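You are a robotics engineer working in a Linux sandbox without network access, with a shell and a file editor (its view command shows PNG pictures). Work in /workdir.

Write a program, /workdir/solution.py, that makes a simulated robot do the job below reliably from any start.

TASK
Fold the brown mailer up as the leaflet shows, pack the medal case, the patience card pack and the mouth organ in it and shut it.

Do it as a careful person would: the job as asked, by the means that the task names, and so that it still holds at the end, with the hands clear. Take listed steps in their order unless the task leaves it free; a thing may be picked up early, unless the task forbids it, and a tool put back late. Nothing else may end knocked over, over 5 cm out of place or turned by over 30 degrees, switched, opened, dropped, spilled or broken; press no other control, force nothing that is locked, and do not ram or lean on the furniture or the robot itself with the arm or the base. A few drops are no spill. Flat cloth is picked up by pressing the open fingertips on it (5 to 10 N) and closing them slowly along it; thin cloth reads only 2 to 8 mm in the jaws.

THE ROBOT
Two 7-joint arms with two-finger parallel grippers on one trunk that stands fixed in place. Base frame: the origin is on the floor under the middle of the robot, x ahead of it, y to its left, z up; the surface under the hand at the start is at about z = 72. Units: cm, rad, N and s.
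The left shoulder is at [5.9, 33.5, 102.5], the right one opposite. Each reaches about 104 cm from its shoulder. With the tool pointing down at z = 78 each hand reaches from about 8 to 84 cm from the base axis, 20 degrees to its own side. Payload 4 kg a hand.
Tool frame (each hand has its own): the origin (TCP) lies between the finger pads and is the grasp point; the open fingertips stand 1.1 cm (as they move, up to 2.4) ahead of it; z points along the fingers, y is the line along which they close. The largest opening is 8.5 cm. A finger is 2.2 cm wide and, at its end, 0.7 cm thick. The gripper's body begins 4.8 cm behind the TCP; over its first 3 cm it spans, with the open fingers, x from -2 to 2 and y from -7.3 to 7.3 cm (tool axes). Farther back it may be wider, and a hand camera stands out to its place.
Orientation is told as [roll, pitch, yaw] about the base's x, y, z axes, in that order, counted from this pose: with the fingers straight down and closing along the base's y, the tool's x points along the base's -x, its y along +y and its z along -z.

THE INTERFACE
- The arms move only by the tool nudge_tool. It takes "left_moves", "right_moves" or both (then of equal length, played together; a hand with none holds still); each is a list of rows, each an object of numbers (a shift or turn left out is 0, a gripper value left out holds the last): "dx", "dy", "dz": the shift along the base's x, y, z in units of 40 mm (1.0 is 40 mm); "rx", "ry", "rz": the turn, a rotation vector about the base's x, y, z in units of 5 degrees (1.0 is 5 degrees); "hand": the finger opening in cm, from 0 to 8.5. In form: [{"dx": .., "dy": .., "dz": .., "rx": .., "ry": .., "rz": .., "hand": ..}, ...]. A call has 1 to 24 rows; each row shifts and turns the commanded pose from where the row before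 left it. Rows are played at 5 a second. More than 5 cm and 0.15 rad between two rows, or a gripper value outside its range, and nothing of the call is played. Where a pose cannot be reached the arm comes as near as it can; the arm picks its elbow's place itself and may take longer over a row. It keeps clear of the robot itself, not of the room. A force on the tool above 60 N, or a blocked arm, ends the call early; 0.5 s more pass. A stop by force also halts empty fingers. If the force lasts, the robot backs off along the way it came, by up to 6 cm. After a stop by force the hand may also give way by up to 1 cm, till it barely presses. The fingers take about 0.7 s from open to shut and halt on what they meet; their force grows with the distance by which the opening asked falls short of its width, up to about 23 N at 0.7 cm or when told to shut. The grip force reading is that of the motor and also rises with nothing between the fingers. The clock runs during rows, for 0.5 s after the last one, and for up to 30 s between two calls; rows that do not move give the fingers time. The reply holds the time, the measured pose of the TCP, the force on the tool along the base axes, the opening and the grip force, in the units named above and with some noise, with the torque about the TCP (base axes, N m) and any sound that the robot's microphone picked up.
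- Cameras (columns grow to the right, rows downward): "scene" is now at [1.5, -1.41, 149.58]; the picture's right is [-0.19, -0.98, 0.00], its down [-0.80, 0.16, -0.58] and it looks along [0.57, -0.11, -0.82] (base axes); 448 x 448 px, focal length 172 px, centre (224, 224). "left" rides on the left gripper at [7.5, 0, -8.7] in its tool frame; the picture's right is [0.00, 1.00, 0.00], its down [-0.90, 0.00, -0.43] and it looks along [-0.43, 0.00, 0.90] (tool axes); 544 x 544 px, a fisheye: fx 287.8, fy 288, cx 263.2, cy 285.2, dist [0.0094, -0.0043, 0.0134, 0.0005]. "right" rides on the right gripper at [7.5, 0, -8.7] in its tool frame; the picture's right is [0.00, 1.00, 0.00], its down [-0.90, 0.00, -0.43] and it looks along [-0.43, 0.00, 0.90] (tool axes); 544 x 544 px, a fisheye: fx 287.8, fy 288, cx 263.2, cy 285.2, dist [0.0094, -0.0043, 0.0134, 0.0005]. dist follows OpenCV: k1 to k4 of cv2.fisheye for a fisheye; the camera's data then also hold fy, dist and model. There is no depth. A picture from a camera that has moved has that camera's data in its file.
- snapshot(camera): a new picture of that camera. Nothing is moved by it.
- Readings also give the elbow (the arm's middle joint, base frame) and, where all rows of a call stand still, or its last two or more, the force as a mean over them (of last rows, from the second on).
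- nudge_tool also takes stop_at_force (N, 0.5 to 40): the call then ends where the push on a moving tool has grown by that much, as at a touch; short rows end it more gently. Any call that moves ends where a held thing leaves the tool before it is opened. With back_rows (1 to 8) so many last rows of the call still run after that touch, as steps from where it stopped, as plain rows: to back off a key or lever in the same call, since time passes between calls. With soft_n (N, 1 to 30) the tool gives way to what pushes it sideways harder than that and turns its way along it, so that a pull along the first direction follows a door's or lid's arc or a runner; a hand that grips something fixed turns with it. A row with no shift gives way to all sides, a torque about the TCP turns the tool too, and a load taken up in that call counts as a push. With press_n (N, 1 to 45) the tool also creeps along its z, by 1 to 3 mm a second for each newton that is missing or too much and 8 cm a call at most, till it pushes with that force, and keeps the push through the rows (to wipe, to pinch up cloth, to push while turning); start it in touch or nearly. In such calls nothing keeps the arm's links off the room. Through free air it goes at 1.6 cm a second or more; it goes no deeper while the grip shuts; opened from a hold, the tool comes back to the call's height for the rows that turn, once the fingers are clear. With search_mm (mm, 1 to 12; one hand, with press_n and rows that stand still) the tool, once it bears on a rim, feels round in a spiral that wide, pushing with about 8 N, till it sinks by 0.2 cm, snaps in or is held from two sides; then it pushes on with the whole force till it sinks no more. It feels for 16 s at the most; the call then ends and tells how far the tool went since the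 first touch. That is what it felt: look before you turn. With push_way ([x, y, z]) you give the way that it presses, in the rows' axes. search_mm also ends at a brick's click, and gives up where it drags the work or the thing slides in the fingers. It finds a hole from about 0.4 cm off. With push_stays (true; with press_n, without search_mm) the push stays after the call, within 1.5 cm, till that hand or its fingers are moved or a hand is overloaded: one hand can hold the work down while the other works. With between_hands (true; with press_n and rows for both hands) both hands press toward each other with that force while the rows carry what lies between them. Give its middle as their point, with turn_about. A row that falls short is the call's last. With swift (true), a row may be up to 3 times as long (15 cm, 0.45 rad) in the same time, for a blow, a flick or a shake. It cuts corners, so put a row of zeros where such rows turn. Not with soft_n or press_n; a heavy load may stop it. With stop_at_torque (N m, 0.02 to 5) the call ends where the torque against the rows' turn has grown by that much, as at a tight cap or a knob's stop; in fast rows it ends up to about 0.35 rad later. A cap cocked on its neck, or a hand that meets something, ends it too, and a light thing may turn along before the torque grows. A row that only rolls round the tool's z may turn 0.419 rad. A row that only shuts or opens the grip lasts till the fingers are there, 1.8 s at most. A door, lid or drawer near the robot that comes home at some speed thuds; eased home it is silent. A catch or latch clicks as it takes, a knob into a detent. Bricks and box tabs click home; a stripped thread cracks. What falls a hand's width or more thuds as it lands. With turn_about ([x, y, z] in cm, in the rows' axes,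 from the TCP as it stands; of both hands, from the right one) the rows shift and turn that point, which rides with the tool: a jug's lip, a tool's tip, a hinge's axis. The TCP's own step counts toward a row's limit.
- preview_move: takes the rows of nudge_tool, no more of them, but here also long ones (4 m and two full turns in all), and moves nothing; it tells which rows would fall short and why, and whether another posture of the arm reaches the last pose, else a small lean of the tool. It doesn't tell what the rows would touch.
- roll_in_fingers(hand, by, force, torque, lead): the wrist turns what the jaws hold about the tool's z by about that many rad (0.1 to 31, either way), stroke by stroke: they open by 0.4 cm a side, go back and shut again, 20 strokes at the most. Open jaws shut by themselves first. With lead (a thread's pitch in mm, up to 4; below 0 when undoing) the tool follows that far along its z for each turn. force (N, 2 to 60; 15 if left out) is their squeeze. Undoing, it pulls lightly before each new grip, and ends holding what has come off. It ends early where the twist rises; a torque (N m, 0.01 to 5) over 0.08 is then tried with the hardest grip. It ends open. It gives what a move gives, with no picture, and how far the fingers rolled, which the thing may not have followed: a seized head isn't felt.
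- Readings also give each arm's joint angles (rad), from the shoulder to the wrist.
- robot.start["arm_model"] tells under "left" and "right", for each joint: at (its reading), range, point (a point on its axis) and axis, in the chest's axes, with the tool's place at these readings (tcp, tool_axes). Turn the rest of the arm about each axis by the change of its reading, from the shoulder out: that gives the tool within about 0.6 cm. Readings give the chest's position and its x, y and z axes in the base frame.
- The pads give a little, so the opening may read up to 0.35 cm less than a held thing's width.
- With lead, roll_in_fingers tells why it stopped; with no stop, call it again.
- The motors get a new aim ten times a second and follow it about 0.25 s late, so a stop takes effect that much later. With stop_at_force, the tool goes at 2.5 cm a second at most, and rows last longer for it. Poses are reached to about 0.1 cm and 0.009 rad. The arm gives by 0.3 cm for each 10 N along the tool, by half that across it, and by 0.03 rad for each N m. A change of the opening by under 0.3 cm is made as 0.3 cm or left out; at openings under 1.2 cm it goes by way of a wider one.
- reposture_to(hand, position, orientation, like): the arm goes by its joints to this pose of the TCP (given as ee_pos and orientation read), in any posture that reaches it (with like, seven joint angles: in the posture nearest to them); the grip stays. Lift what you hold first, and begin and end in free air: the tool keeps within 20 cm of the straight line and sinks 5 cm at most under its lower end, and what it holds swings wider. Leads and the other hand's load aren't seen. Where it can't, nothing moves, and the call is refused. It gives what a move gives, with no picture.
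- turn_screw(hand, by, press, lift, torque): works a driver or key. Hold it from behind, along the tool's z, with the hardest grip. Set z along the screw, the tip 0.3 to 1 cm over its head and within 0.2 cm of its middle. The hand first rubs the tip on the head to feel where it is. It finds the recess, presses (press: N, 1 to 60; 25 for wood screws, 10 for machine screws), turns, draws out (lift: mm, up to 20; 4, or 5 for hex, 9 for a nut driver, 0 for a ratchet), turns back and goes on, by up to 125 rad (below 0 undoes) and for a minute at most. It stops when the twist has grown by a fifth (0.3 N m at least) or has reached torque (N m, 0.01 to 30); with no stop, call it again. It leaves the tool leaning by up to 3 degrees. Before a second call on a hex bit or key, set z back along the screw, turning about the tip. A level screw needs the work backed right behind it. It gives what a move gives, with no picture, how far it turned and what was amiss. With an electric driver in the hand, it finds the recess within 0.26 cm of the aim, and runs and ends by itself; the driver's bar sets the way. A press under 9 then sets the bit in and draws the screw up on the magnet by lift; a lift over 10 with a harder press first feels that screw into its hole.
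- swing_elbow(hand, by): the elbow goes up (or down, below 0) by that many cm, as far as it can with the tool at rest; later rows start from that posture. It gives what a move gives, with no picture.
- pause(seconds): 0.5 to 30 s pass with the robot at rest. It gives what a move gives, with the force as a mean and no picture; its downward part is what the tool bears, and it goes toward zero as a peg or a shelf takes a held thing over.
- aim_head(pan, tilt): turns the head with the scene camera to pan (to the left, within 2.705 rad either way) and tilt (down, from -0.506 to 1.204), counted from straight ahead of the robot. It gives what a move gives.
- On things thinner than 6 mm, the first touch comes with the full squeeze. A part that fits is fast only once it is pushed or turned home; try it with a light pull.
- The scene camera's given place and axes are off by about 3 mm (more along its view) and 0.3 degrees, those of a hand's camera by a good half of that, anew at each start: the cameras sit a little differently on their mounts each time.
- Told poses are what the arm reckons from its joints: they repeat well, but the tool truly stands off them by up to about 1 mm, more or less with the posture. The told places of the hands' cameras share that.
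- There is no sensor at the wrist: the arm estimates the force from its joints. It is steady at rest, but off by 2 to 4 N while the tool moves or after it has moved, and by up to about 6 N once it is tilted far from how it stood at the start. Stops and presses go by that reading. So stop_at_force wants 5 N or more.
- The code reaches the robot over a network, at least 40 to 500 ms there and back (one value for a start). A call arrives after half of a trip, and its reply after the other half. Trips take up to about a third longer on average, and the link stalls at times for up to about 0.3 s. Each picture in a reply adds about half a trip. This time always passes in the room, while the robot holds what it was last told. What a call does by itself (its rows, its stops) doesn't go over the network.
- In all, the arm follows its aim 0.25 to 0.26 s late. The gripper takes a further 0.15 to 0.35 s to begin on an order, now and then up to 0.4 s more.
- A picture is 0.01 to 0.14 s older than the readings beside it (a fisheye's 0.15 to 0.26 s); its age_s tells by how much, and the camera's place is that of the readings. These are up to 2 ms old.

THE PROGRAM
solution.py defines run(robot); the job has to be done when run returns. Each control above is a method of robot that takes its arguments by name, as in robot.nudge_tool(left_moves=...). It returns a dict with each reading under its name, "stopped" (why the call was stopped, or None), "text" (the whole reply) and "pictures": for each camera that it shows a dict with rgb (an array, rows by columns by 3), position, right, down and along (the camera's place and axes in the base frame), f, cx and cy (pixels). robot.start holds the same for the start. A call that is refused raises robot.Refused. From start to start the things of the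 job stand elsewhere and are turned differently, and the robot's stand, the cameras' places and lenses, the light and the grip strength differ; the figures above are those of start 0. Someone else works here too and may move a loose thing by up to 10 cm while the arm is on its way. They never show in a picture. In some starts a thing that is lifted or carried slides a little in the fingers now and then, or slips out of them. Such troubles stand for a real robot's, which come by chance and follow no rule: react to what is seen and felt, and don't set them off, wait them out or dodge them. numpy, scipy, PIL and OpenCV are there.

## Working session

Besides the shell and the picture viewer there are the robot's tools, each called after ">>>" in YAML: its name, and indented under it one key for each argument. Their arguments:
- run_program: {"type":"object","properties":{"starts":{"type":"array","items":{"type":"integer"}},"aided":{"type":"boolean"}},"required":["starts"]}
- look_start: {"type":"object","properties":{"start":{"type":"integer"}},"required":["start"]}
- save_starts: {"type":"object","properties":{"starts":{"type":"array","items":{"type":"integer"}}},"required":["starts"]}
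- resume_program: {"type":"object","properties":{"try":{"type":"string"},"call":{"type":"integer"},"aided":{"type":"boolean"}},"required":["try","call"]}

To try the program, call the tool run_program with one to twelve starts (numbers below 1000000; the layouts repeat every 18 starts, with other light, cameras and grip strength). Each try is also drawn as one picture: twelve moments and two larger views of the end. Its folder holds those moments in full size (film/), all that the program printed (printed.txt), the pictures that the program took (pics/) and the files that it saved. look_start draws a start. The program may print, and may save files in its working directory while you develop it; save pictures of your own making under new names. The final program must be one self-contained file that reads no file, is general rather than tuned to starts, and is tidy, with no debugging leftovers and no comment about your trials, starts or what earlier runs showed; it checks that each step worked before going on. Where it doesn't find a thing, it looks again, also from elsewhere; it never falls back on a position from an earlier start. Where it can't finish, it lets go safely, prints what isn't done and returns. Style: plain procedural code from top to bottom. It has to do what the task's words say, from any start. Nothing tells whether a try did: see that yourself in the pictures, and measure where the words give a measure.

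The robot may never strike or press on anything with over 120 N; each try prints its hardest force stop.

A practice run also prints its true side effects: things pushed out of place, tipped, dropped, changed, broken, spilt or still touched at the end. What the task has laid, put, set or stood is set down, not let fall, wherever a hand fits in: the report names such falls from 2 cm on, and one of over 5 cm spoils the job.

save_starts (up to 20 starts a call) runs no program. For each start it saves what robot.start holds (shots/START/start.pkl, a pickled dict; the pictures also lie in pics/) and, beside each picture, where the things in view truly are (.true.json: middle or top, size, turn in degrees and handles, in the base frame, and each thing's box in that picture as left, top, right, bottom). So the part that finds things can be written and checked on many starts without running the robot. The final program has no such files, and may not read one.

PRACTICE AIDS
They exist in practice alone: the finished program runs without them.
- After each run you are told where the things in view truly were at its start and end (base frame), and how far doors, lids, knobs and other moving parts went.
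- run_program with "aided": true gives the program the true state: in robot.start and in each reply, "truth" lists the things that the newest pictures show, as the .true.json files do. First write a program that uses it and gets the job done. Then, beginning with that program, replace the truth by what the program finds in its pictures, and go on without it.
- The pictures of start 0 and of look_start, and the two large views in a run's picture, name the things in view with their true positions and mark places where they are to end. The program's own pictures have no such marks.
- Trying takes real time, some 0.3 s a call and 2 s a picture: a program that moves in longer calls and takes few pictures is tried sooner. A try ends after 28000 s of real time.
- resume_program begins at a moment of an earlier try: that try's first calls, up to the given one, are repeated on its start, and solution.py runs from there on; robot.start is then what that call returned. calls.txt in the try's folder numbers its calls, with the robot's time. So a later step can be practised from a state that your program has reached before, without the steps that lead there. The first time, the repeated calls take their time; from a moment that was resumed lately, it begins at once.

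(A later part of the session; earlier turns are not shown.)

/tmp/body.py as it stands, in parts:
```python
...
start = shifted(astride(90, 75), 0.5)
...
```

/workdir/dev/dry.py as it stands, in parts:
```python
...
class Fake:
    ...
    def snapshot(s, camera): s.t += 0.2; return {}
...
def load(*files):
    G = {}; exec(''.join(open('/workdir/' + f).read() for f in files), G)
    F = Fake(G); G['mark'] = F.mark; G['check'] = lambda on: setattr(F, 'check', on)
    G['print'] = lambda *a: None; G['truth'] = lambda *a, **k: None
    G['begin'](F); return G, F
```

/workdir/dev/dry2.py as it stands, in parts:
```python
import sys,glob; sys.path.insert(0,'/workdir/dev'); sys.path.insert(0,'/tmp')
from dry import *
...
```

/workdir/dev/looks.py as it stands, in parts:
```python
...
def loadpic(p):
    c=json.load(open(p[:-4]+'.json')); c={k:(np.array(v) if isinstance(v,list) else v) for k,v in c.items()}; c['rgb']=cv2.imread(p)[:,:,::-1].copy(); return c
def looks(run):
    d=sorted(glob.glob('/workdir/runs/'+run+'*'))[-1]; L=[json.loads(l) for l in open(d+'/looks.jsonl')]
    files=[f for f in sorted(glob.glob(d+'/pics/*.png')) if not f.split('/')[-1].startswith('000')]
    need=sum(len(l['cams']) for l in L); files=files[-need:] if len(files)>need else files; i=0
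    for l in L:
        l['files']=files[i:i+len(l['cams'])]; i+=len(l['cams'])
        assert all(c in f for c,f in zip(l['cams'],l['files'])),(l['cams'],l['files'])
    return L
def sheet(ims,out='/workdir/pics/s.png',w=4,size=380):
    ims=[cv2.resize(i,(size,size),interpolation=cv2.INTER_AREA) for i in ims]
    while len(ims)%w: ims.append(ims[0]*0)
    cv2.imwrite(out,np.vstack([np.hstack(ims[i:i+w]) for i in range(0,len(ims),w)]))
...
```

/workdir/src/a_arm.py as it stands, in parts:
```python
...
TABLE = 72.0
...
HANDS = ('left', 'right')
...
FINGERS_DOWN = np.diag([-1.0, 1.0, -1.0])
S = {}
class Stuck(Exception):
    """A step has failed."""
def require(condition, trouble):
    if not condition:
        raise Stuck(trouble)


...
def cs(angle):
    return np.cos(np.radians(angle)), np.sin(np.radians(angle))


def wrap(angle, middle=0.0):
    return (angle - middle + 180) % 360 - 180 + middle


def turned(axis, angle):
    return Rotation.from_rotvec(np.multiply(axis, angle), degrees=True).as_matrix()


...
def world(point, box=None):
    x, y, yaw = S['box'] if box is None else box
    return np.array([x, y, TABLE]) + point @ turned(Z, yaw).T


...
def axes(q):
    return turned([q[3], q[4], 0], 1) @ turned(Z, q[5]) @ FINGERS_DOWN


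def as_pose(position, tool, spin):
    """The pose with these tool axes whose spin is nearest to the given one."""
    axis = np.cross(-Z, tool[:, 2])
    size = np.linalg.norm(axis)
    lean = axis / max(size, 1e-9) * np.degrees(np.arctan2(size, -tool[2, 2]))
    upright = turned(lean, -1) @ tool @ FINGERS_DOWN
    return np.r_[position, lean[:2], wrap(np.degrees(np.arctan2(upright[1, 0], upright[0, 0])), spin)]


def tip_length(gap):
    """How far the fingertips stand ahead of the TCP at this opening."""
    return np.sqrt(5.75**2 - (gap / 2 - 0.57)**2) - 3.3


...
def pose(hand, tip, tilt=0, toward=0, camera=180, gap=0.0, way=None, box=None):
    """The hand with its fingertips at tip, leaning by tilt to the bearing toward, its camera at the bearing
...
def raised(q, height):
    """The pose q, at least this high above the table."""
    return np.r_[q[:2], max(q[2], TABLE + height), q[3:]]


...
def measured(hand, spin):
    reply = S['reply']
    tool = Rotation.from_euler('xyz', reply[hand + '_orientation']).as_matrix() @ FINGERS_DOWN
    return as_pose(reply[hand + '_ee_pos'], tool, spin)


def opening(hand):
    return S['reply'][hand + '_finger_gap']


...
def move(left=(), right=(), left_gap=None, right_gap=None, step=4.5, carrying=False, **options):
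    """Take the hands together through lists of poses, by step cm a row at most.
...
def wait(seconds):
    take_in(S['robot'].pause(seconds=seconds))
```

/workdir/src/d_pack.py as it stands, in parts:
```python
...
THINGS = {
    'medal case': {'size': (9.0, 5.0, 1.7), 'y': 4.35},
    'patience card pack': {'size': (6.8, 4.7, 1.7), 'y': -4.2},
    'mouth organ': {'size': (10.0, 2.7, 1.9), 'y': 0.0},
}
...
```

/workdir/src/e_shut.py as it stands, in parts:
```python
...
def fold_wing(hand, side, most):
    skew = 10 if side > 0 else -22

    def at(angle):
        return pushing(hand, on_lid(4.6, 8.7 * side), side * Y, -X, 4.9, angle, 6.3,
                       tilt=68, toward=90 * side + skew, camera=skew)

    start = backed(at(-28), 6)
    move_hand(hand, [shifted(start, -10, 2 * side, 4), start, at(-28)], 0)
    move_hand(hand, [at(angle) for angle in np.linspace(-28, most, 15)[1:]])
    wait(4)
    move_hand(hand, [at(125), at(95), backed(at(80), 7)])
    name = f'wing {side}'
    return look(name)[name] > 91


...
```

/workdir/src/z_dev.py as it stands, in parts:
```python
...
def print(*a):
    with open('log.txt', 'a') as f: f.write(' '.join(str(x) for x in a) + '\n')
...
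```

View /workdir/pics/s.png

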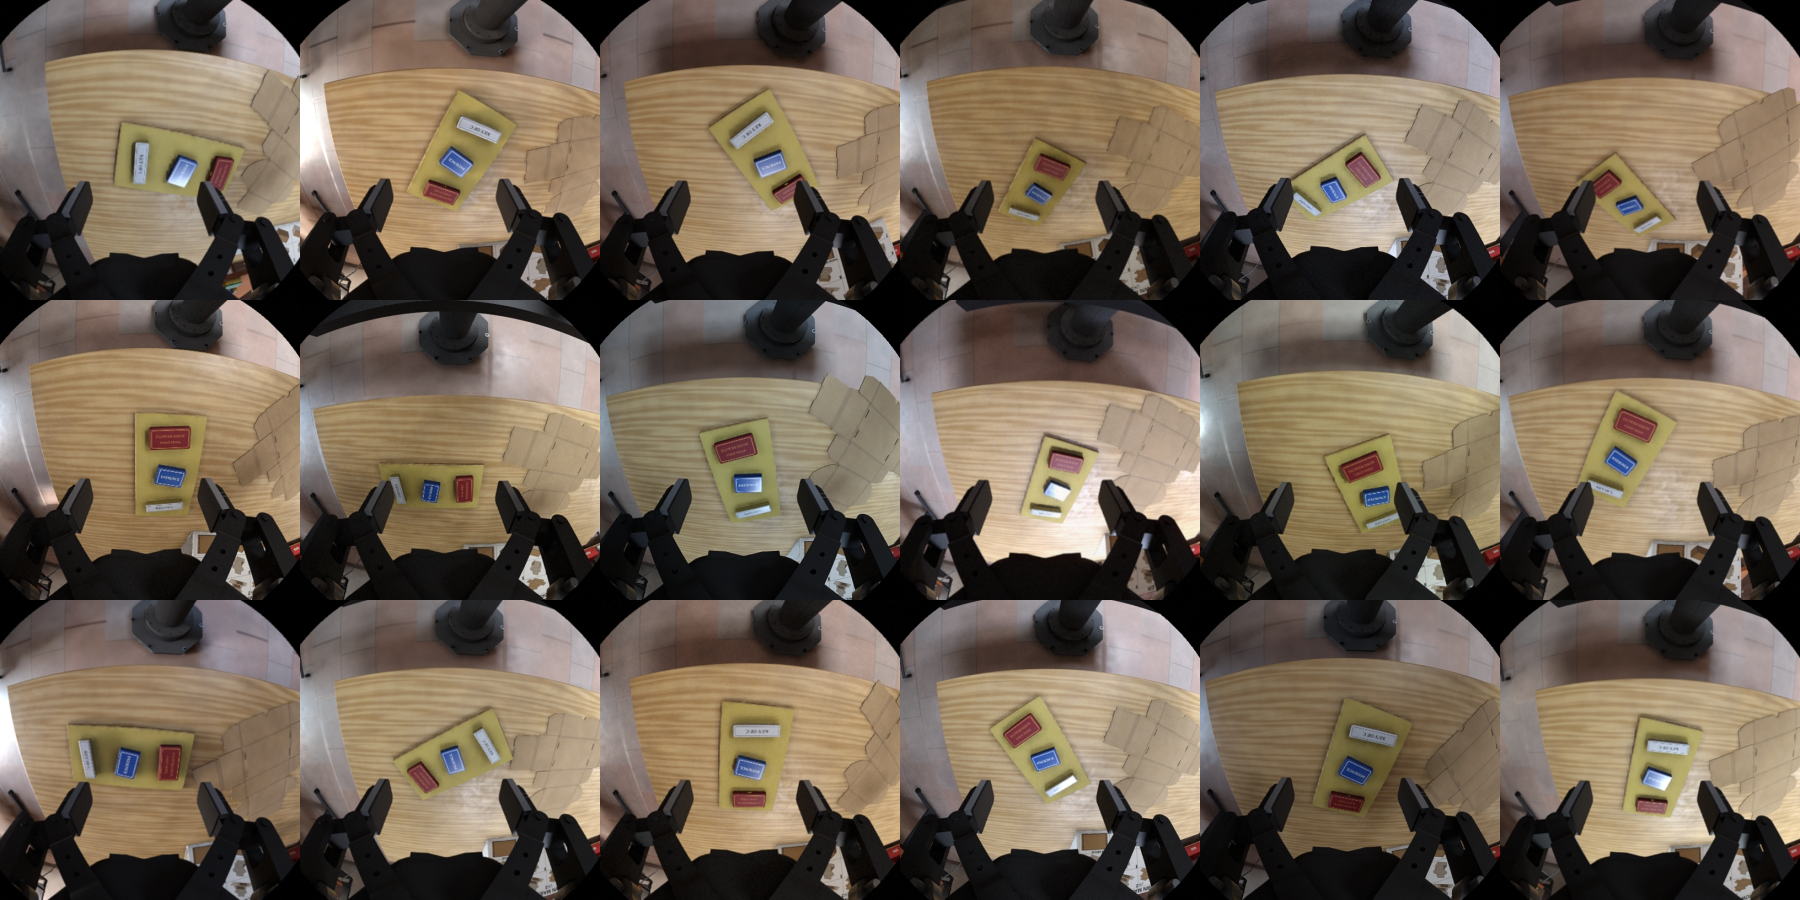

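```bash
cd /workdir; cp -r src /tmp/src_042; cat > src/b_see.py <<'E'


# ---------------------------------------------------------------- matching outlines to pictures

def blurred(image, sigma):
    return cv2.GaussianBlur(image.astype(np.float32), (0, 0), sigma)


def edge_maps(colour):
    """The picture's edges as complex numbers with twice their direction, from sharp to blurred, less the wood's grain."""
    red, green, blue = np.moveaxis(blurred(colour, 0.8), -1, 0)
    field = 0
    for channel in ((red + green + blue) / 3, 2 * (green - blue), 2 * (red - green)):
        down, across = np.gradient(channel)
        field = field + (down - 1j * across)**2
    field /= np.abs(field) + 5 * np.median(np.abs(field)) + 1e-9
    *maps, grain = [blurred(field.real, sigma) + 1j * blurred(field.imag, sigma) for sigma in (0.9, 1.8, 3, 12)]
    return [edges - grain for edges in maps]


def prepared(picture, hand):
    """A hand camera's picture with its log colours, its edges, and the faces behind which the fingers hide things."""
    picture = {key: np.asarray(value) for key, value in picture.items()}
    picture['axes'] = np.float32([picture['right'], picture['down'], picture['along']]).T
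    picture['colour'] = np.log(picture['rgb'] + np.float32(8))
    picture['edges'] = edge_maps(picture['colour'])
    q, half, tip = measured(hand, 0), opening(hand) / 2, tip_length(opening(hand)) + 1
    finger = np.array([(0, half - 0.4, tip), (0, half + 1.8, tip), (0, 9.5, -5), (0, 9, -12), (0, 0, -12), (0, 0, -5)])
    picture['fingers'] = [q[:3] + finger * (1, side, 1) @ axes(q).T for side in (1, -1)]
    return picture


def take_pictures(*hands):
    wait(0.5)
    for hand in HANDS:
        S[hand] = measured(hand, S[hand][5])
    return [prepared(S['robot'].snapshot(camera=hand)['pictures'][hand], hand) for hand in hands]


def project(picture, points):
    """Where points show in the picture, as column + row * 1j, or 0 where they are out of view."""
    x, y, z = np.moveaxis((points - picture['position']).astype(np.float32) @ picture['axes'], -1, 0)
    radius = np.hypot(x, y) + 1e-6
    angle = np.arctan2(radius, z)
    scale = angle * np.polyval([*picture['dist'][::-1], 1], angle**2) / radius
    column, row = picture['cx'] + picture['f'] * scale * x, picture['cy'] + picture['fy'] * scale * y
    inside = (angle < 1.08) & (np.minimum(column, row) > 3) & (np.maximum(column, row) < len(picture['rgb']) - 4)
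    return (column + 1j * row) * inside


def sample(image, at):
    return image[np.rint(at.imag).astype(int), np.rint(at.real).astype(int)]


def hidden(picture, points, faces=()):
    """Which points lie behind the fingers or behind one of these flat, convex faces."""
    rays, behind = points - picture['position'], False
    for face in [*faces, *picture['fingers']]:
        corners = face - picture['position']
        normal = np.cross(face[1] - face[0], face[2] - face[0])
        facing = np.sign(corners[0] @ normal)
        depth = (rays - corners[0]) @ normal * facing / np.linalg.norm(normal)
        sides = rays @ np.cross(corners, np.roll(corners, -1, 0)).T * facing
        behind = behind | (depth > 0.25) & (sides >= 0).all(-1)
    return behind


def visible_edges(picture, place, outlines, faces, spacing):
    """Points on the outlines that the camera can see, and the pieces of outline that they stand for."""
    points, pieces = [], []
    for outline in outlines:
        for a, b in zip(outline, outline[1:]):
            count = int(np.linalg.norm(b - a) / spacing) + 1
            points += list(a + np.outer(np.arange(count) + 0.5, b - a) / count)
            pieces += [(b - a) / count] * count
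    points, pieces = np.array(points), np.array(pieces)
    seen = ~hidden(picture, world(points, place), [world(face, place) for face in faces])
    return points[seen], pieces[seen]


def agreement(pictures, seen, place, shifts, level):
    """For each shift from place, how well the pictures' edges run along the outlines that should be seen,
    and how many pixels long those are. Outlines that fall together count once."""
    total, pixels = 0, 100
    for picture, (points, pieces) in zip(pictures, seen):
        starts, ends = project(picture, world(points, place)), project(picture, world(points + pieces / 10, place))
        along = 10 * (ends - starts) * (starts != 0) * (ends != 0)
        cells = np.unique(np.round(starts / 8), return_inverse=True)[1]
        length = np.abs(along) / np.maximum(1, np.bincount(cells, np.minimum(np.abs(along), 12))[cells] / 12)
        at = project(picture, world(points, place) + shifts[:, None])
        total += (sample(picture['edges'][level], at) * (at != 0) @ (length * np.exp(-2j * np.angle(along)))).real
        pixels += length.sum()
    return total / pixels, pixels


def steps_within(most, step):
    return np.arange(-int(most / step), int(most / step) + 1) * step


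def fit(pictures, outlines, faces, place, reach, turn, level=2):
    """How well the outlines match at best, and at which x, y and yaw within reach and turn of place."""
    cell, notch = ((0.1, 0.33), (0.28, 1.0), (0.7, 2.5))[level]
    seen = [visible_edges(picture, place, outlines, faces, 0.1 + 4 * cell) for picture in pictures]
    grid, turns = steps_within(reach, cell), steps_within(turn, notch)
    shifts = np.array([(x, y, 0) for x in grid for y in grid])
    scores = np.array([agreement(pictures, seen, place + by * Z, shifts, level)[0] for by in turns])
    peaks = scores * (scores == maximum_filter(scores.reshape(-1, len(grid), len(grid)), 3).reshape(scores.shape))
    best = zip(*np.unravel_index(np.argsort(-peaks, axis=None)[:1 + int(reach / 2)], scores.shape))
    found = [(scores[i, j], place + turns[i] * Z + shifts[j]) for i, j in best]
    if level:
        found = [fit(pictures, outlines, faces, near, 1.5 * cell, 2 * notch, level - 1) for _, near in found]
    return max(found, key=lambda match: match[0])


def find_table_edge(picture):
    """The x at which the wood's yellow ends toward the robot, or None."""
    xs, ys = np.arange(28, 54, 0.1), np.arange(-5, 56)
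    at = project(picture, xs[:, None, None] * X + ys[:, None] * Y + TABLE * Z)
    yellow = sample(blurred(picture['colour'] @ [0.5, 0.5, -1], 0.8), at)
    rise = (np.clip(yellow[4:] - yellow[:-4], -0.2, 0.2) * (at[4:] != 0) * (at[:-4] != 0)).mean(1)
    return xs[rise.argmax() + 2] if rise.max() > 0.035 else None


# ---------------------------------------------------------------- seeing the mailer

def list_panels():
    """Each panel's parent and its outline in the flat blank, from one end of its hinge round to the other."""
    def whole(half, mirror=(1, -1)):
        return np.vstack([half, np.multiply(half, mirror)[::-1]])

    wall = whole([(5.9, 9.48), (13.2, 9.48)])
    ear = np.array([(6.3, 9.48), (6.3, 14.8), (11.5, 14.8), (12.8, 12.3), (13.0, 9.48)])
    wing = np.array([(13.3, 8.7), (14.8, 11.8), (17, 15), (21.3, 15), (23.5, 8.7)])
    panels = {'bottom': (None, whole([(-5.9, 9.82), (5.9, 9.82)])),
              'front': ('bottom', wall * (-1, 1)),
              'back': ('bottom', wall),
              'lid': ('back', whole([(13.2, 8.7), (24.65, 8.7)])),
              'flap': ('lid', whole([(24.65, 8.2), (29, 8.2), (30.5, 7.5), (31.2, 6)]))}
    for side in (1, -1):
        panels[f'front ear {side}'] = 'front', ear * (-1, side)
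        panels[f'back ear {side}'] = 'back', ear * (1, side)
        panels[f'wing {side}'] = 'lid', wing * (1, side)
        panels[f'outer {side}'] = 'bottom', whole([(5.9, 9.82), (5.9, 17.12)], (-1, 1)) * (1, side)
        panels[f'top {side}'] = f'outer {side}', whole([(5.6, 17.12), (5.6, 17.81)], (-1, 1)) * (1, side)
        panels[f'inner {side}'] = f'top {side}', whole([(5.6, 17.81), (5.3, 24.7)], (-1, 1)) * (1, side)
    return {name: (parent, np.c_[outline, [0.15] * len(outline)]) for name, (parent, outline) in panels.items()}


PANELS = list_panels()


def lineage(name):
    return [name, *lineage(PANELS[name][0])] if name else []


def mailer_faces(angles, without=()):
    """Both faces of each panel when the creases stand at these angles, but for the panels beyond some creases."""
    faces = []
    for name, (_, outline) in PANELS.items():
        if not set(without) & set(lineage(name)):
            pair = np.array([outline - 0.15 * Z, outline + 0.15 * Z])
            for crease in filter(angles.get, lineage(name)):
                first, second, *_, last = PANELS[crease][1]
                axis = (last - first) / np.linalg.norm(last - first) * np.sign(np.cross(last - first, second - first)[2])
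                pair = (pair - first) @ turned(axis, angles[crease]).T + first
            faces += list(pair)
    return faces


def fit_mailer(pictures, reach, turn, unsure=(), level=2):
    return fit(pictures, mailer_faces(S['angle'], unsure), mailer_faces(S['angle']), S['box'], reach, turn, level)


def fit_crease(pictures, crease):
    """The angle of a crease at which the mailer explains most edges and lacks fewest."""
    def score(angle, level):
        faces = mailer_faces({**S['angle'], crease: angle})
        seen = [visible_edges(picture, S['box'], faces, faces, 0.7) for picture in pictures]
        match, pixels = agreement(pictures, seen, S['box'], np.zeros((1, 3)), level)
        return (match[0] - 0.06) * pixels

    rough = max(range(-6, 115, 4), key=lambda angle: score(angle, 1))
    return max(range(rough - 3, rough + 4), key=lambda angle: score(angle, 0))


def distance(a, b):
    """How far the mailer's corners go, roughly, from one place to another."""
    return np.linalg.norm([a[0] - b[0], a[1] - b[1], wrap(a[2] - b[2]) / 4])


def find_mailer(pictures, creases, reach, turn):
    """Take the mailer's place and the angles of these creases from the pictures. False where it is not seen."""
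    match, box = fit_mailer(pictures, 2, 6, creases)
    if reach and match < 0.2:
        far_match, far_box = fit_mailer(pictures, reach, turn, creases)
        if far_match > max(1.25 * match, 0.09):
            match, box = far_match, far_box
    if match < 0.08:
        return False
    S['box'] = box
    for crease in creases:
        S['angle'][crease] = fit_crease(pictures, crease)
    if creases:
        S['box'] = fit_mailer(pictures, 0.6, 1, level=1)[1]
    return True


def look(*creases, weight=0.6, leeway=2.5):
    """Check with both hands' cameras that the mailer is where it was left, and give the angles of these creases.
    A small difference corrects its place by the share weight."""
    known, pictures = S['box'], take_pictures(*HANDS)
    require(find_mailer(pictures, creases, 0 if S['grip'] else 12, 30), 'the mailer is not seen')
    require(distance(S['box'], known) < leeway, 'the mailer has moved')
    if distance(S['box'], known) < 0.9:
        S['box'] = known + weight * (S['box'] - known)
    return S['angle']


def survey():
    """Search for the table's edge and the mailer from above, from several places if need be."""
    for x, y, turn in ((0, 0, 60), (4, 13, 90), (4, -13, 180)):
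        move(left=[raised(S['left'], 31), pose('left', [x, y, 30], camera=0)], left_gap=6)
        pictures = take_pictures(*HANDS)
        S['edge'] = S['edge'] or find_table_edge(pictures[0])
        if S['edge'] and find_mailer(pictures, sorted(S['loose'], key=list(PANELS).index), 20, turn):
            return
    raise Stuck("the mailer or the table's edge is not seen")


# ---------------------------------------------------------------- seeing the things

# Colours are ranges of log(red / green) and log(green / blue), counted from those of the table's wood.
THINGS = {
    'medal case': {'size': (9.0, 5.0, 1.7), 'colour': [(0.1, -0.8), (2, -0.08)], 'y': 4.35},
    'patience card pack': {'size': (6.8, 4.7, 1.7), 'colour': [(-2, -2), (-0.05, -0.13)], 'y': -4.2},
    'mouth organ': {'size': (10.0, 2.7, 1.9), 'colour': [(-0.32, -0.6), (-0.03, -0.13)], 'y': 0.0},
}
BOARD = 1.2


def hues(picture):
    return blurred(picture['colour'], 1) @ np.float32([[1, 0], [-1, 1], [0, -1]])


def plan_view(middle, reach, height):
    steps = steps_within(reach, 0.25)
    return (middle[0] + steps[:, None, None]) * X + (middle[1] + steps[:, None]) * Y + (TABLE + height) * Z


def note_wood(picture):
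    at = project(picture, plan_view((S['edge'] + 25, -10), 24, 0))
    S['wood'] = np.median(sample(hues(picture), at[at != 0]), 0)


def spot(picture, name, middle, reach, height):
    """How well a patch of the thing's colour and size stands out at best within reach of middle, and its x, y and yaw."""
    length, width, thickness = THINGS[name]['size']
    points = plan_view(middle, reach + 7, height + thickness)
    at = project(picture, points)
    low, high = THINGS[name]['colour'] + S['wood']
    seen = sample(hues(picture), at)
    alike = ((seen > low) & (seen < high)).all(-1) & (at != 0) & ~hidden(picture, points)
    allowed = (np.linalg.norm(points[..., :2] - middle[:2], axis=-1) < reach) & (points[..., 0] > S['edge'])
    options = []
    for yaw in range(0, 180, 5):
        outside = (np.abs(plan_view((0, 0), 7.5, 0) @ turned(Z, yaw))[..., :2] - [length / 2, width / 2]).max(-1)
        inner, ring = outside < 0, (outside > 0.6) & (outside < 2)
        scores = cv2.filter2D(np.float32(alike), -1, inner / inner.sum() - 1.5 * ring / ring.sum()) * allowed
        options.append((scores.max(), *points[np.unravel_index(scores.argmax(), scores.shape)][:2], yaw))
    score, *place = max(options)
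    return score, np.array(place)


def fit_thing(picture, name, place, heights, roll=0):
    """The place near the given one, and the one of these heights, at which the thing's edges match best."""
    length, width, thickness = THINGS[name]['size']
    corners = np.array([(1, 1, 0), (-1, 1, 0), (-1, -1, 0), (1, -1, 0), (1, 1, 0)]) * [length / 2, width / 2, 0]
    options = []
    for height in heights:
        faces = [(corners + z * Z) @ turned(X, roll).T + height * Z for z in (0, thickness)]
        options.append((*fit([picture], faces, faces, place, 1.5, 8), height))
    return max(options, key=lambda option: option[0])
E
cat > dev/vt.py <<'E'
import sys,glob,time; sys.path.insert(0,'/workdir/dev')
from looks import *
G={}; exec(''.join(open(f).read() for f in sorted(glob.glob('/workdir/src/[a-f]_*.py'))),G); S=G['S']; globals().update({k:v for k,v in G.items() if k not in ('S','__builtins__')})
M=np.array([[0,1,0],[-.9,0,-.43],[-.43,0,.9]]); M=M/np.linalg.norm(M,axis=1)[:,None]
def prep(f,gap):
    p=loadpic(f); R=np.array([p['right'],p['down'],p['along']]).T@M; U,_,V=np.linalg.svd(R); R=U@V
    S['reply']={'h_ee_pos':p['position']-R@[7.5,0,-8.7],'h_orientation':Rotation.from_matrix(R@FINGERS_DOWN).as_euler('xyz'),'h_finger_gap':gap}
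    return prepared(p,'h')
def pics(l): return [prep(f,l['gaps'][c=='right']) for f,c in zip(l['files'],l['cams']) if c!='scene']
def overlay(p,box,outlines,faces,col=(0,255,0),im=None):
    im=np.ascontiguousarray(p['rgb'][:,:,::-1]) if im is None else im
    pts,_=visible_edges(p,box,outlines,faces,0.6)
    for z in project(p,world(pts,box)): im[int(z.imag):int(z.imag)+2,int(z.real):int(z.real)+2]=col
    return im
E
python3 - <<'E'
import re
s=open('/workdir/src/d_pack.py').read()
s=re.sub(r"THINGS = \{.*?\n\}\n","",s,flags=re.S); open('/workdir/src/d_pack.py','w').write(s)
E
cat > /tmp/t6.py <<'E'
import sys,pickle; sys.path.insert(0,'/workdir/dev'); sys.path.insert(0,'/tmp')
from vt import *; from avg import T
S['edge']=40
def rep(p,k,t,mid,reach,hs):
    sc,pl=spot(p,k,mid,reach,hs[-1]); m,f,h=fit_thing(p,k,pl,hs); tr=np.array([*t['centre'][:2],t['yaw']])
    e=lambda a:f"{a[0]-tr[0]:.1f},{a[1]-tr[1]:.1f},{wrap(2*(a[2]-tr[2]))/2:.0f}"
    return f'{k[:3]} {sc:.2f} {e(pl)} | {m:.2f} {e(f)} h{h};'
if sys.argv[1]=='s':
  for n in range(18):
    s=pickle.load(open(f'/workdir/shots/{n}/start.pkl','rb')); t=T(n); S['reply']=s; p=prepared(s['pictures']['right'],'right'); note_wood(p)
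    print(n,*[rep(p,k,t[k],(65,-15),35,(0,1.2)) for k in THINGS])
else:
  for run in ('042_start10','042_start9'):
    L=looks(run); last=None
    for l in L:
        if l['tag'] in THINGS:
            k=l['tag']; p=pics(l)[0]; t0=time.time()
            if k!=last: note_wood(p); n=0
            print(rep(p,k,l['things'][k],(65,-15),35,(0,1.2)),f'{time.time()-t0:.1f}s'); last=k
        if l['tag']=='put_in':
            p=pics(l)[1]; n+=1; t=l['things'][k]; y=THINGS[k]['y']
            if n==2: print('   in box',rep(p,k,t,l['box'],10,(0.3,)))
            else:
                roll=4.2*y; w=THINGS[k]['size'][1]; z=9.35+w/2*abs(cs(roll)[1]); foot=world([0.2,y-9*np.tan(np.radians(roll)),z],l['box'])
                m,f,h=fit_thing(p,k,np.r_[foot[:2],l['box'][2]],z+np.arange(0.4,-1.3,-.4),roll); print('   held',f'{m:.2f}',(f[:2]-foot[:2]).round(2),round(f[2],1),round(h-z,1),'truth',(np.array(t['centre'])-foot-turned(X,roll)@Z*THINGS[k]['size'][2]/2).round(2),t['tilt'])
E
python3 /tmp/t6.py s > /tmp/o6 & python3 /tmp/t6.py r; wait; cat /tmp/o6
```

```text
med 0.79 -0.2,0.4,0 | 0.45 -0.5,-0.1,-0 h0; 0.5s
med 0.78 0.0,-0.1,0 | 0.49 -0.1,0.3,-0 h0; 0.4s
   held 0.41 [-0.32  0.18] 1.2 -0.8 truth [-0.1  -0.11 -0.04] 18
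   in box med 0.90 -0.6,0.1,1 | 0.35 -0.1,0.0,-0 h0.3;
pat 1.00 -0.2,0.1,-1 | 0.49 -0.3,0.2,-1 h1.2; 0.5s
pat 0.98 0.0,-0.1,-1 | 0.48 0.0,-0.2,-0 h1.2; 0.3s
   held 0.42 [-0.24  0.  ] -0.7 -0.4 truth [0.   0.08 0.13] 17
   in box pat 1.00 0.0,0.2,0 | 0.48 -0.1,0.2,-1 h0.3;
mou 0.91 -0.3,0.2,-2 | 0.45 0.1,-0.0,-1 h0; 0.4s
mou 0.89 0.2,-0.1,-2 | 0.53 0.2,0.4,-0 h0; 0.4s
   held 0.43 [-0.1  0. ] 0.3 -1.2 truth [ 0.1  0.  -0.3] 6
   in box mou 0.94 -0.1,0.2,1 | 0.44 0.0,0.3,0 h0.3;
med 0.81 0.5,-0.1,3 | 0.45 0.3,0.0,-1 h1.2; 0.4s
med 0.78 0.0,-0.1,-2 | 0.47 0.0,-0.0,-0 h1.2; 0.5s
   held 0.34 [0.   0.16] 0.5 0.0 truth [-0.1   0.09 -0.04] 18
   in box med 0.47 0.4,-0.4,1 | 0.28 0.1,-0.0,-0 h0.3;
pat 1.00 0.1,-0.1,2 | 0.48 0.3,0.1,-0 h1.2; 0.4s
pat 1.00 -0.2,-0.1,2 | 0.46 0.0,0.1,-0 h1.2; 0.4s
   held 0.37 [-0.38 -0.58] -0.8 -1.2 truth [0.   0.08 0.03] 18
   in box pat 0.63 0.0,0.3,0 | 0.37 0.1,0.0,1 h0.3;
mou 0.92 0.2,0.0,1 | 0.37 0.4,0.0,0 h1.2; 0.4s
mou 0.95 -0.0,0.0,1 | 0.53 0.0,0.0,-1 h1.2; 0.6s
   held 0.39 [0.04 0.  ] 1.0 0.4 truth [ 0.   0.  -0.1] 1
   in box mou 0.58 -0.6,-2.4,-46 | 0.06 -1.6,-1.4,-32 h0.3;
0 med 0.74 -0.9,0.0,7 | 0.35 0.8,0.6,-2 h0; pat 1.00 -0.2,-0.2,1 | 0.48 0.2,-0.0,0 h1.2; mou 0.92 -0.1,0.0,0 | 0.45 0.2,-0.1,0 h1.2;
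1 med 0.88 -1.0,0.1,-2 | 0.40 0.7,-0.2,-1 h0; pat 1.00 -0.4,-0.1,-3 | 0.48 -0.4,-0.1,0 h1.2; mou 0.94 -0.4,-0.1,1 | 0.47 -0.2,-0.0,-0 h1.2;
2 med 0.29 -1.4,-1.3,3 | 0.34 0.9,0.3,2 h0; pat 1.00 -0.2,-0.4,2 | 0.46 0.1,-0.3,1 h1.2; mou 0.93 0.0,-0.4,1 | 0.46 0.2,-0.1,0 h0;
3 med 0.88 -0.4,-0.1,-1 | 0.41 0.7,-0.2,1 h0; pat 1.00 -0.5,-0.1,3 | 0.42 0.0,-0.2,-0 h1.2; mou 0.76 0.0,0.9,2 | 0.26 1.2,-0.2,-0 h0;
4 med 0.86 -0.6,-0.1,2 | 0.46 0.4,0.0,-1 h0; pat 1.00 -0.8,0.1,-4 | 0.45 -0.3,-0.0,-0 h1.2; mou 0.45 25.5,11.9,-60 | 0.04 28.0,12.8,-74 h0;
5 med 0.50 -2.4,1.7,50 | 0.08 -4.3,1.1,58 h1.2; pat 0.99 -1.0,0.2,-1 | 0.41 0.7,-0.1,-2 h0; mou 0.83 -0.7,0.1,-2 | 0.28 1.0,-0.0,-0 h0;
6 med 0.84 -0.5,-0.6,-3 | 0.45 0.2,-0.1,0 h0; pat 1.00 -0.7,-0.1,-4 | 0.44 -0.3,-0.2,-1 h1.2; mou 0.82 -0.5,-0.9,0 | 0.32 -0.5,-0.1,-1 h1.2;
7 med 0.91 -0.7,-0.2,-3 | 0.43 0.8,0.1,0 h0; pat 0.99 -0.5,0.1,1 | 0.45 0.1,0.0,1 h1.2; mou 0.38 4.6,-25.6,-15 | 0.06 5.6,-28.2,-14 h0;
8 med 0.83 -0.5,-0.2,-1 | 0.47 0.3,-0.1,-0 h0; pat 1.00 -0.7,-0.1,-2 | 0.49 -0.1,-0.0,0 h1.2; mou 0.84 -0.3,-0.1,-3 | 0.35 -0.0,-0.1,-0 h1.2;
9 med 0.88 -0.5,-0.1,-2 | 0.41 0.6,0.0,0 h0; pat 0.59 -1.7,-0.8,52 | 0.10 -0.9,-0.8,65 h1.2; mou 0.48 -11.8,1.8,81 | 0.15 -11.3,1.6,86 h0;
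10 med 0.70 -0.2,-0.6,0 | 0.40 0.9,-0.1,1 h0; pat 0.86 -0.2,-1.4,69 | 0.14 2.0,-1.4,78 h1.2; mou 0.18 -38.8,22.9,-17 | 0.16 -39.8,25.3,-28 h0;
11 med 0.72 -0.3,-0.2,-1 | 0.44 0.4,-0.1,-1 h0; pat 0.99 -0.3,0.1,-2 | 0.48 0.2,-0.1,-1 h1.2; mou 0.67 28.6,13.6,-78 | 0.18 30.9,13.8,-79 h1.2;
12 med 0.95 -0.2,-0.3,1 | 0.44 0.4,-0.1,-0 h1.2; pat 1.00 -0.1,0.0,0 | 0.47 0.4,-0.2,-1 h1.2; mou 0.99 0.1,0.0,-1 | 0.37 0.7,-0.8,-2 h0;
13 med 0.89 -0.6,0.1,-3 | 0.42 0.5,-0.3,-0 h0; pat 1.00 -0.4,0.1,1 | 0.50 -0.2,0.1,-0 h1.2; mou 0.96 -0.5,-0.0,0 | 0.45 -0.4,0.0,1 h1.2;
14 med 0.88 -0.8,-0.2,1 | 0.40 0.9,-0.1,-1 h0; pat 1.00 -0.5,-0.2,0 | 0.48 -0.1,-0.1,-1 h1.2; mou 0.92 -0.2,-0.1,-1 | 0.44 0.3,-0.0,-1 h0;
15 med 0.75 -0.4,0.4,5 | 0.48 0.1,-0.1,0 h0; pat 1.00 -0.3,0.2,-1 | 0.48 0.4,0.2,0 h0; mou 0.83 -0.2,-0.1,-2 | 0.36 -0.2,0.0,-0 h1.2;
16 med 0.93 -0.8,0.0,-1 | 0.40 0.9,-0.1,-1 h0; pat 1.00 -0.4,0.0,3 | 0.44 -0.1,-0.0,-1 h1.2; mou 0.96 -0.2,-0.2,2 | 0.48 0.3,0.1,0 h0;
17 med 0.89 -0.4,-0.2,8 | 0.40 1.1,-0.1,-1 h0; pat 1.00 -0.3,-0.1,-3 | 0.46 0.1,0.0,0 h1.2; mou 0.96 -0.1,0.0,1 | 0.44 0.0,-0.1,-1 h1.2;
```

```bash
cd /workdir; python3 - <<'E'
import sys; sys.path.insert(0,'/workdir/dev')
from looks import *
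L=looks('042_start9'); ims=[]
for l in L:
    if l['tag']=='put_in': ims.append(cv2.imread(l['files'][1])[100:500,72:472])
ims+= [cv2.imread(l['files'][0])[100:500,72:472] for l in L if l['tag'] in('patience card pack',)]
sheet(ims,size=440)
E
```

```text
(no output)
```

View /workdir/pics/s.png

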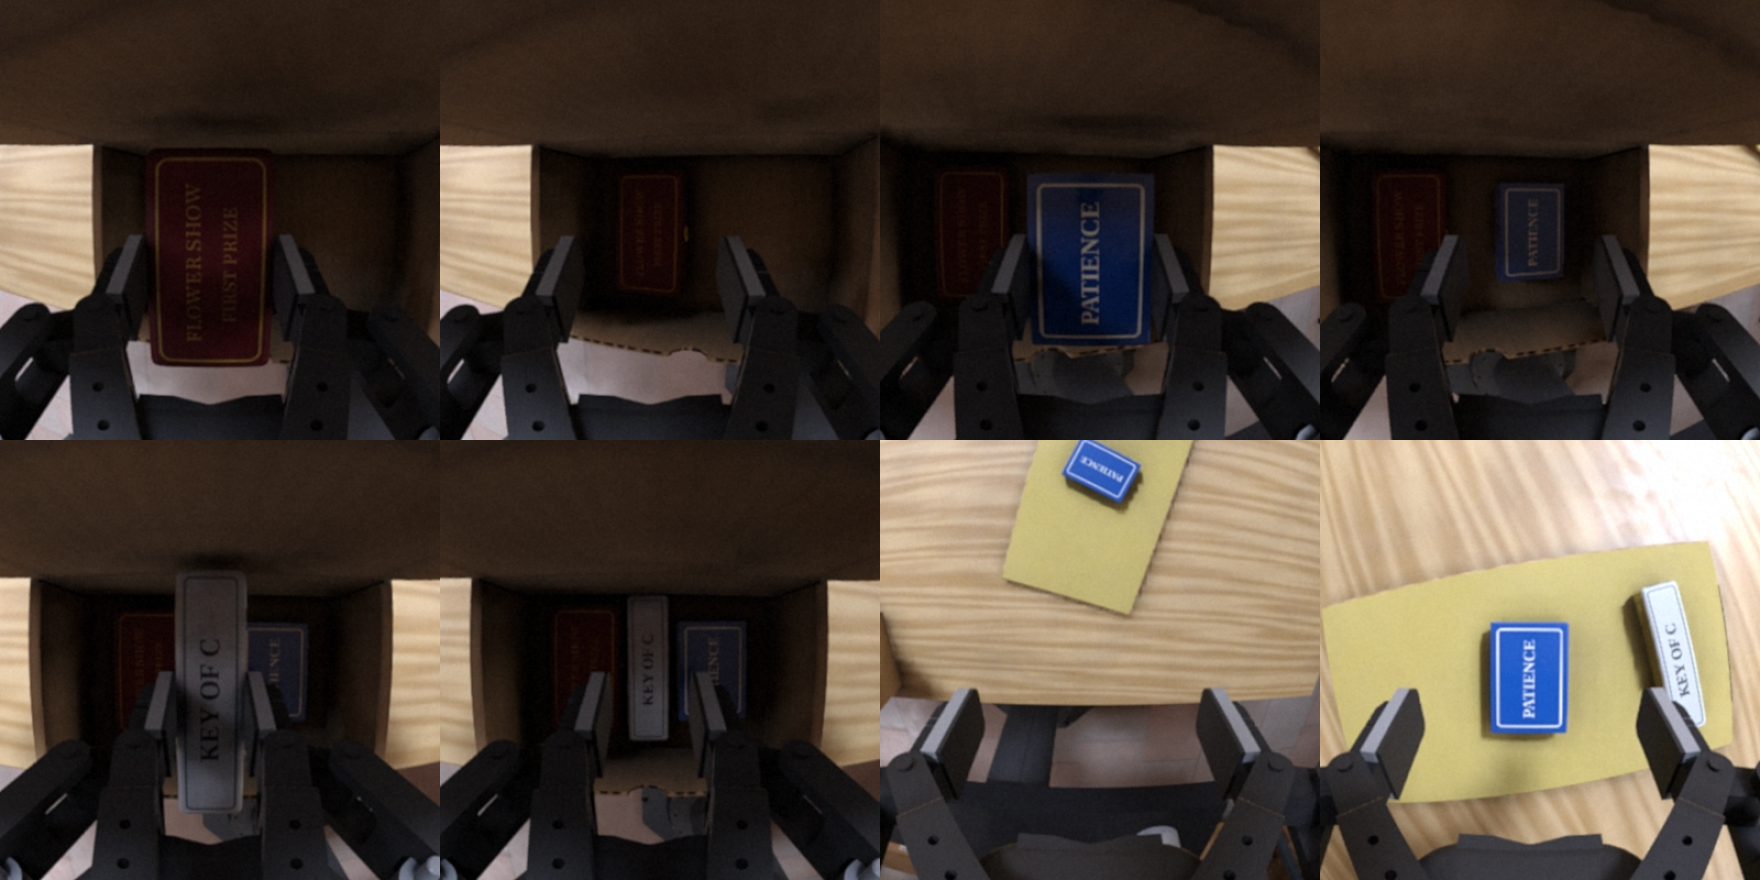

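```bash
cd /workdir; python3 - <<'E'
s=open('src/b_see.py').read()
a=s.index("    finger = np.array([(0, half - 0.4"); b=s.index("    return picture\n")
s=s[:a]+'''    finger = np.array([(0, 0.85 * half, tip), (0, half + 1.8, tip), (0, 9.5, -5), (0, 9, -12), (0, 0.85 * half, -12)])
    palm = np.array([(0, 5, -4.8), (0, -5, -4.8), (0, -5, -12), (0, 5, -12)])
    picture['fingers'] = [q[:3] + face @ axes(q).T for face in (finger, finger * (1, -1, 1), palm)]
'''+s[b:]
a=s.index("def fit_thing(")
s=s[:a]+'''def rectangle(name, margin=0.0):
    corners = np.array([(1, 1, 0), (-1, 1, 0), (-1, -1, 0), (1, -1, 0), (1, 1, 0)])
    return corners * (np.array(THINGS[name]['size']) / 2 + margin)


def fit_thing(picture, name, place, heights, roll=0, reach=1.5, turn=8):
    """How well the thing's edges and printed border match at best, at which place, and at which of these heights."""
    top = THINGS[name]['size'][2] * Z
    lines = np.array([rectangle(name), rectangle(name) + top, rectangle(name, -0.33) + top]) @ turned(X, roll).T
    options = [(*fit([picture], lines + z * Z, lines[:2] + z * Z, place, reach, turn), z) for z in heights]
    return max(options, key=lambda option: option[0])


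def ground_under(picture, name, place):
    """The height of what a thing lies on: the yellow board or the table."""
    around = rectangle(name, 1.2)
    at = project(picture, world(np.linspace(around[:-1], around[1:], 10).reshape(-1, 3) + BOARD * Z, place))
    red, yellow = (sample(hues(picture), at) - S['wood']).T
    S['dbg'] = np.percentile(yellow - red, [25,50,75]).round(2)
    return BOARD if np.median(yellow - red) > 0.15 else 0.0
'''
open('src/b_see.py','w').write(s)
s=open('/tmp/t6.py').read()
s=s.replace("sc,pl=spot(p,k,mid,reach,hs[-1]); m,f,h","""sc,pl=spot(p,k,mid,reach,hs[-1])
    if len(hs)>1: hs=[ground_under(p,k,pl)]
    else: pl=np.r_[world([.2,THINGS[k]['y'],0],mid)[:2],0]
    m,f,h""").replace("h{h};","h{h} {S.get(\"dbg\")};").replace("f'{k[:3]} {sc:.2f} {e(pl)} |","f'{k[:3]} {sc:.2f} |")
open('/tmp/t6.py','w').write(s)
E
python3 /tmp/t6.py s > /tmp/o6 & python3 /tmp/t6.py r; wait; cat /tmp/o6
```

```text
med 0.79 | 0.45 -0.2,0.3,-1 h1.2 [0.28 0.29 0.3 ]; 0.4s
med 0.78 | 0.45 0.0,0.1,-0 h1.2 [0.27 0.29 0.3 ]; 0.4s
   held 0.46 [-0.38  0.28] 0.5 -0.8 truth [-0.1  -0.11 -0.04] 18
   in box med 0.81 | 0.40 -0.1,0.2,1 h0.3 [0.27 0.29 0.3 ];
pat 1.00 | 0.50 -0.2,0.1,-0 h1.2 [0.28 0.29 0.3 ]; 0.4s
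pat 0.98 | 0.51 0.0,-0.2,-0 h1.2 [0.27 0.28 0.29]; 0.3s
   held 0.44 [-0.24  0.  ] -0.2 -0.4 truth [0.   0.08 0.13] 17
   in box pat 1.00 | 0.50 -0.1,0.2,-1 h0.3 [0.27 0.28 0.29];
mou 0.91 | 0.40 -0.2,0.1,-0 h1.2 [0.27 0.29 0.29]; 0.5s
mou 0.89 | 0.45 0.2,0.3,-0 h1.2 [0.25 0.28 0.3 ]; 0.3s
   held 0.34 [-0.14  0.18] -2.0 -0.8 truth [ 0.1  0.  -0.3] 6
   in box mou 0.91 | 0.36 -0.0,0.2,0 h0.3 [0.25 0.28 0.3 ];
med 0.81 | 0.44 0.3,0.0,-1 h1.2 [0.23 0.25 0.26]; 0.4s
med 0.78 | 0.48 0.0,-0.0,-0 h1.2 [0.23 0.24 0.26]; 0.4s
   held 0.44 [0.   0.18] -0.7 0.0 truth [-0.1   0.09 -0.04] 18
   in box med 0.44 | 0.31 0.1,0.1,0 h0.3 [0.23 0.24 0.26];
pat 1.00 | 0.49 0.2,0.1,0 h1.2 [0.21 0.22 0.23]; 0.4s
pat 1.00 | 0.48 0.0,-0.1,0 h1.2 [0.22 0.24 0.25]; 0.4s
   held 0.43 [0.18 0.18] 1.0 0.4 truth [0.   0.08 0.03] 18
   in box pat 0.63 | 0.39 0.1,-0.1,-1 h0.3 [0.22 0.24 0.25];
mou 0.92 | 0.35 0.4,0.0,0 h1.2 [0.18 0.2  0.22]; 0.4s
mou 0.95 | 0.46 0.2,0.1,-1 h1.2 [0.19 0.21 0.23]; 0.5s
   held 0.29 [0.14 0.1 ] -0.3 0.0 truth [ 0.   0.  -0.1] 1
   in box mou 0.61 | 0.28 0.1,0.0,-1 h0.3 [0.19 0.21 0.23];
0 med 0.74 | 0.35 0.1,-0.1,-2 h1.2 [0.01 0.29 0.32]; pat 1.00 | 0.46 0.2,-0.0,0 h1.2 [0.08 0.3  0.32]; mou 0.92 | 0.38 0.2,-0.1,0 h1.2 [0.3  0.31 0.32];
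1 med 0.88 | 0.42 -0.3,0.0,1 h1.2 [0.29 0.32 0.33]; pat 1.00 | 0.51 -0.2,-0.1,-0 h1.2 [0.3  0.32 0.33]; mou 0.94 | 0.42 -0.1,-0.0,-0 h1.2 [0.31 0.32 0.33];
2 med 0.48 | 0.38 -0.0,-0.4,1 h1.2 [0.29 0.31 0.32]; pat 1.00 | 0.47 0.1,-0.4,-1 h1.2 [0.29 0.31 0.32]; mou 0.93 | 0.43 0.0,-0.2,0 h1.2 [0.3  0.32 0.33];
3 med 0.88 | 0.43 -0.0,-0.2,1 h1.2 [0.29 0.31 0.32]; pat 1.00 | 0.44 0.0,-0.1,-1 h1.2 [0.07 0.29 0.31]; mou 0.91 | 0.31 -0.2,-0.2,1 h1.2 [0.27 0.29 0.31];
4 med 0.86 | 0.48 -0.4,-0.1,-1 h1.2 [0.28 0.29 0.31]; pat 1.00 | 0.48 -0.4,-0.1,0 h1.2 [0.12 0.28 0.3 ]; mou 0.72 | 0.33 -0.8,-0.1,-1 h1.2 [-0.07  0.22  0.3 ];
5 med 0.60 | 0.41 -0.3,0.1,1 h1.2 [0.02 0.31 0.33]; pat 0.99 | 0.45 -0.4,0.1,-1 h1.2 [-0.15  0.32  0.33]; mou 0.83 | 0.30 -0.5,-0.0,1 h1.2 [-0.07  0.31  0.32];
6 med 0.84 | 0.46 -0.3,-0.3,0 h1.2 [0.29 0.3  0.32]; pat 1.00 | 0.44 -0.3,-0.1,-1 h1.2 [0.23 0.3  0.32]; mou 0.90 | 0.33 -0.5,-0.2,-0 h1.2 [0.3  0.32 0.33];
7 med 0.91 | 0.44 -0.1,-0.1,1 h1.2 [0.25 0.28 0.29]; pat 0.99 | 0.44 0.0,-0.1,0 h1.2 [0.26 0.28 0.3 ]; mou 0.61 | 0.31 -0.1,0.1,0 h1.2 [0.14 0.29 0.3 ];
8 med 0.83 | 0.48 -0.2,-0.1,1 h1.2 [0.31 0.32 0.34]; pat 1.00 | 0.52 -0.0,-0.0,-0 h1.2 [0.31 0.32 0.32]; mou 0.84 | 0.35 -0.1,-0.1,-0 h1.2 [0.3  0.31 0.32];
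9 med 0.88 | 0.43 -0.1,-0.1,-1 h1.2 [0.24 0.28 0.29]; pat 0.59 | 0.11 -1.1,-1.1,65 h1.2 [0.1  0.25 0.27]; mou 0.48 | 0.14 -11.4,1.9,78 h0.0 [-0.4   0.15  0.26];
10 med 0.70 | 0.41 0.3,-0.3,1 h1.2 [0.29 0.33 0.35]; pat 0.98 | 0.42 0.2,-0.4,0 h1.2 [0.32 0.34 0.35]; mou 0.87 | 0.34 1.4,0.1,0 h0.0 [-0.11  0.03  0.35];
11 med 0.72 | 0.45 -0.0,-0.1,-1 h1.2 [0.31 0.32 0.33]; pat 0.99 | 0.49 0.2,-0.1,-1 h1.2 [0.3  0.31 0.32]; mou 0.68 | 0.22 31.5,14.3,-66 h0.0 [-0.07 -0.01 -0.  ];
12 med 0.95 | 0.46 0.3,-0.1,-0 h1.2 [0.26 0.29 0.3 ]; pat 1.00 | 0.46 0.4,-0.4,0 h1.2 [0.23 0.27 0.3 ]; mou 0.99 | 0.36 0.2,-0.2,-0 h1.2 [0.16 0.27 0.27];
13 med 0.89 | 0.45 -0.3,-0.0,-0 h1.2 [0.09 0.28 0.29]; pat 1.00 | 0.50 -0.2,0.1,-1 h1.2 [0.26 0.28 0.29]; mou 0.96 | 0.42 -0.4,-0.0,1 h1.2 [0.26 0.27 0.28];
14 med 0.88 | 0.41 -0.2,-0.2,0 h1.2 [0.3  0.31 0.32]; pat 1.00 | 0.47 -0.0,-0.1,-1 h1.2 [0.29 0.31 0.33]; mou 0.92 | 0.36 0.0,-0.1,-0 h1.2 [0.31 0.31 0.32];
15 med 0.75 | 0.48 -0.2,0.1,-0 h1.2 [0.28 0.29 0.3 ]; pat 1.00 | 0.49 -0.2,0.1,0 h1.2 [0.27 0.29 0.29]; mou 0.83 | 0.37 -0.1,0.0,0 h1.2 [0.25 0.26 0.28];
16 med 0.93 | 0.38 -0.2,-0.2,-0 h1.2 [0.29 0.31 0.33]; pat 1.00 | 0.49 -0.0,-0.0,-1 h1.2 [0.27 0.29 0.31]; mou 0.96 | 0.41 0.0,-0.1,-1 h1.2 [0.27 0.29 0.3 ];
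17 med 0.89 | 0.42 -0.0,-0.1,-0 h1.2 [0.27 0.28 0.3 ]; pat 1.00 | 0.46 0.1,0.0,0 h1.2 [0.16 0.28 0.3 ]; mou 0.96 | 0.41 0.0,-0.1,-0 h1.2 [0.27 0.28 0.3 ];
```

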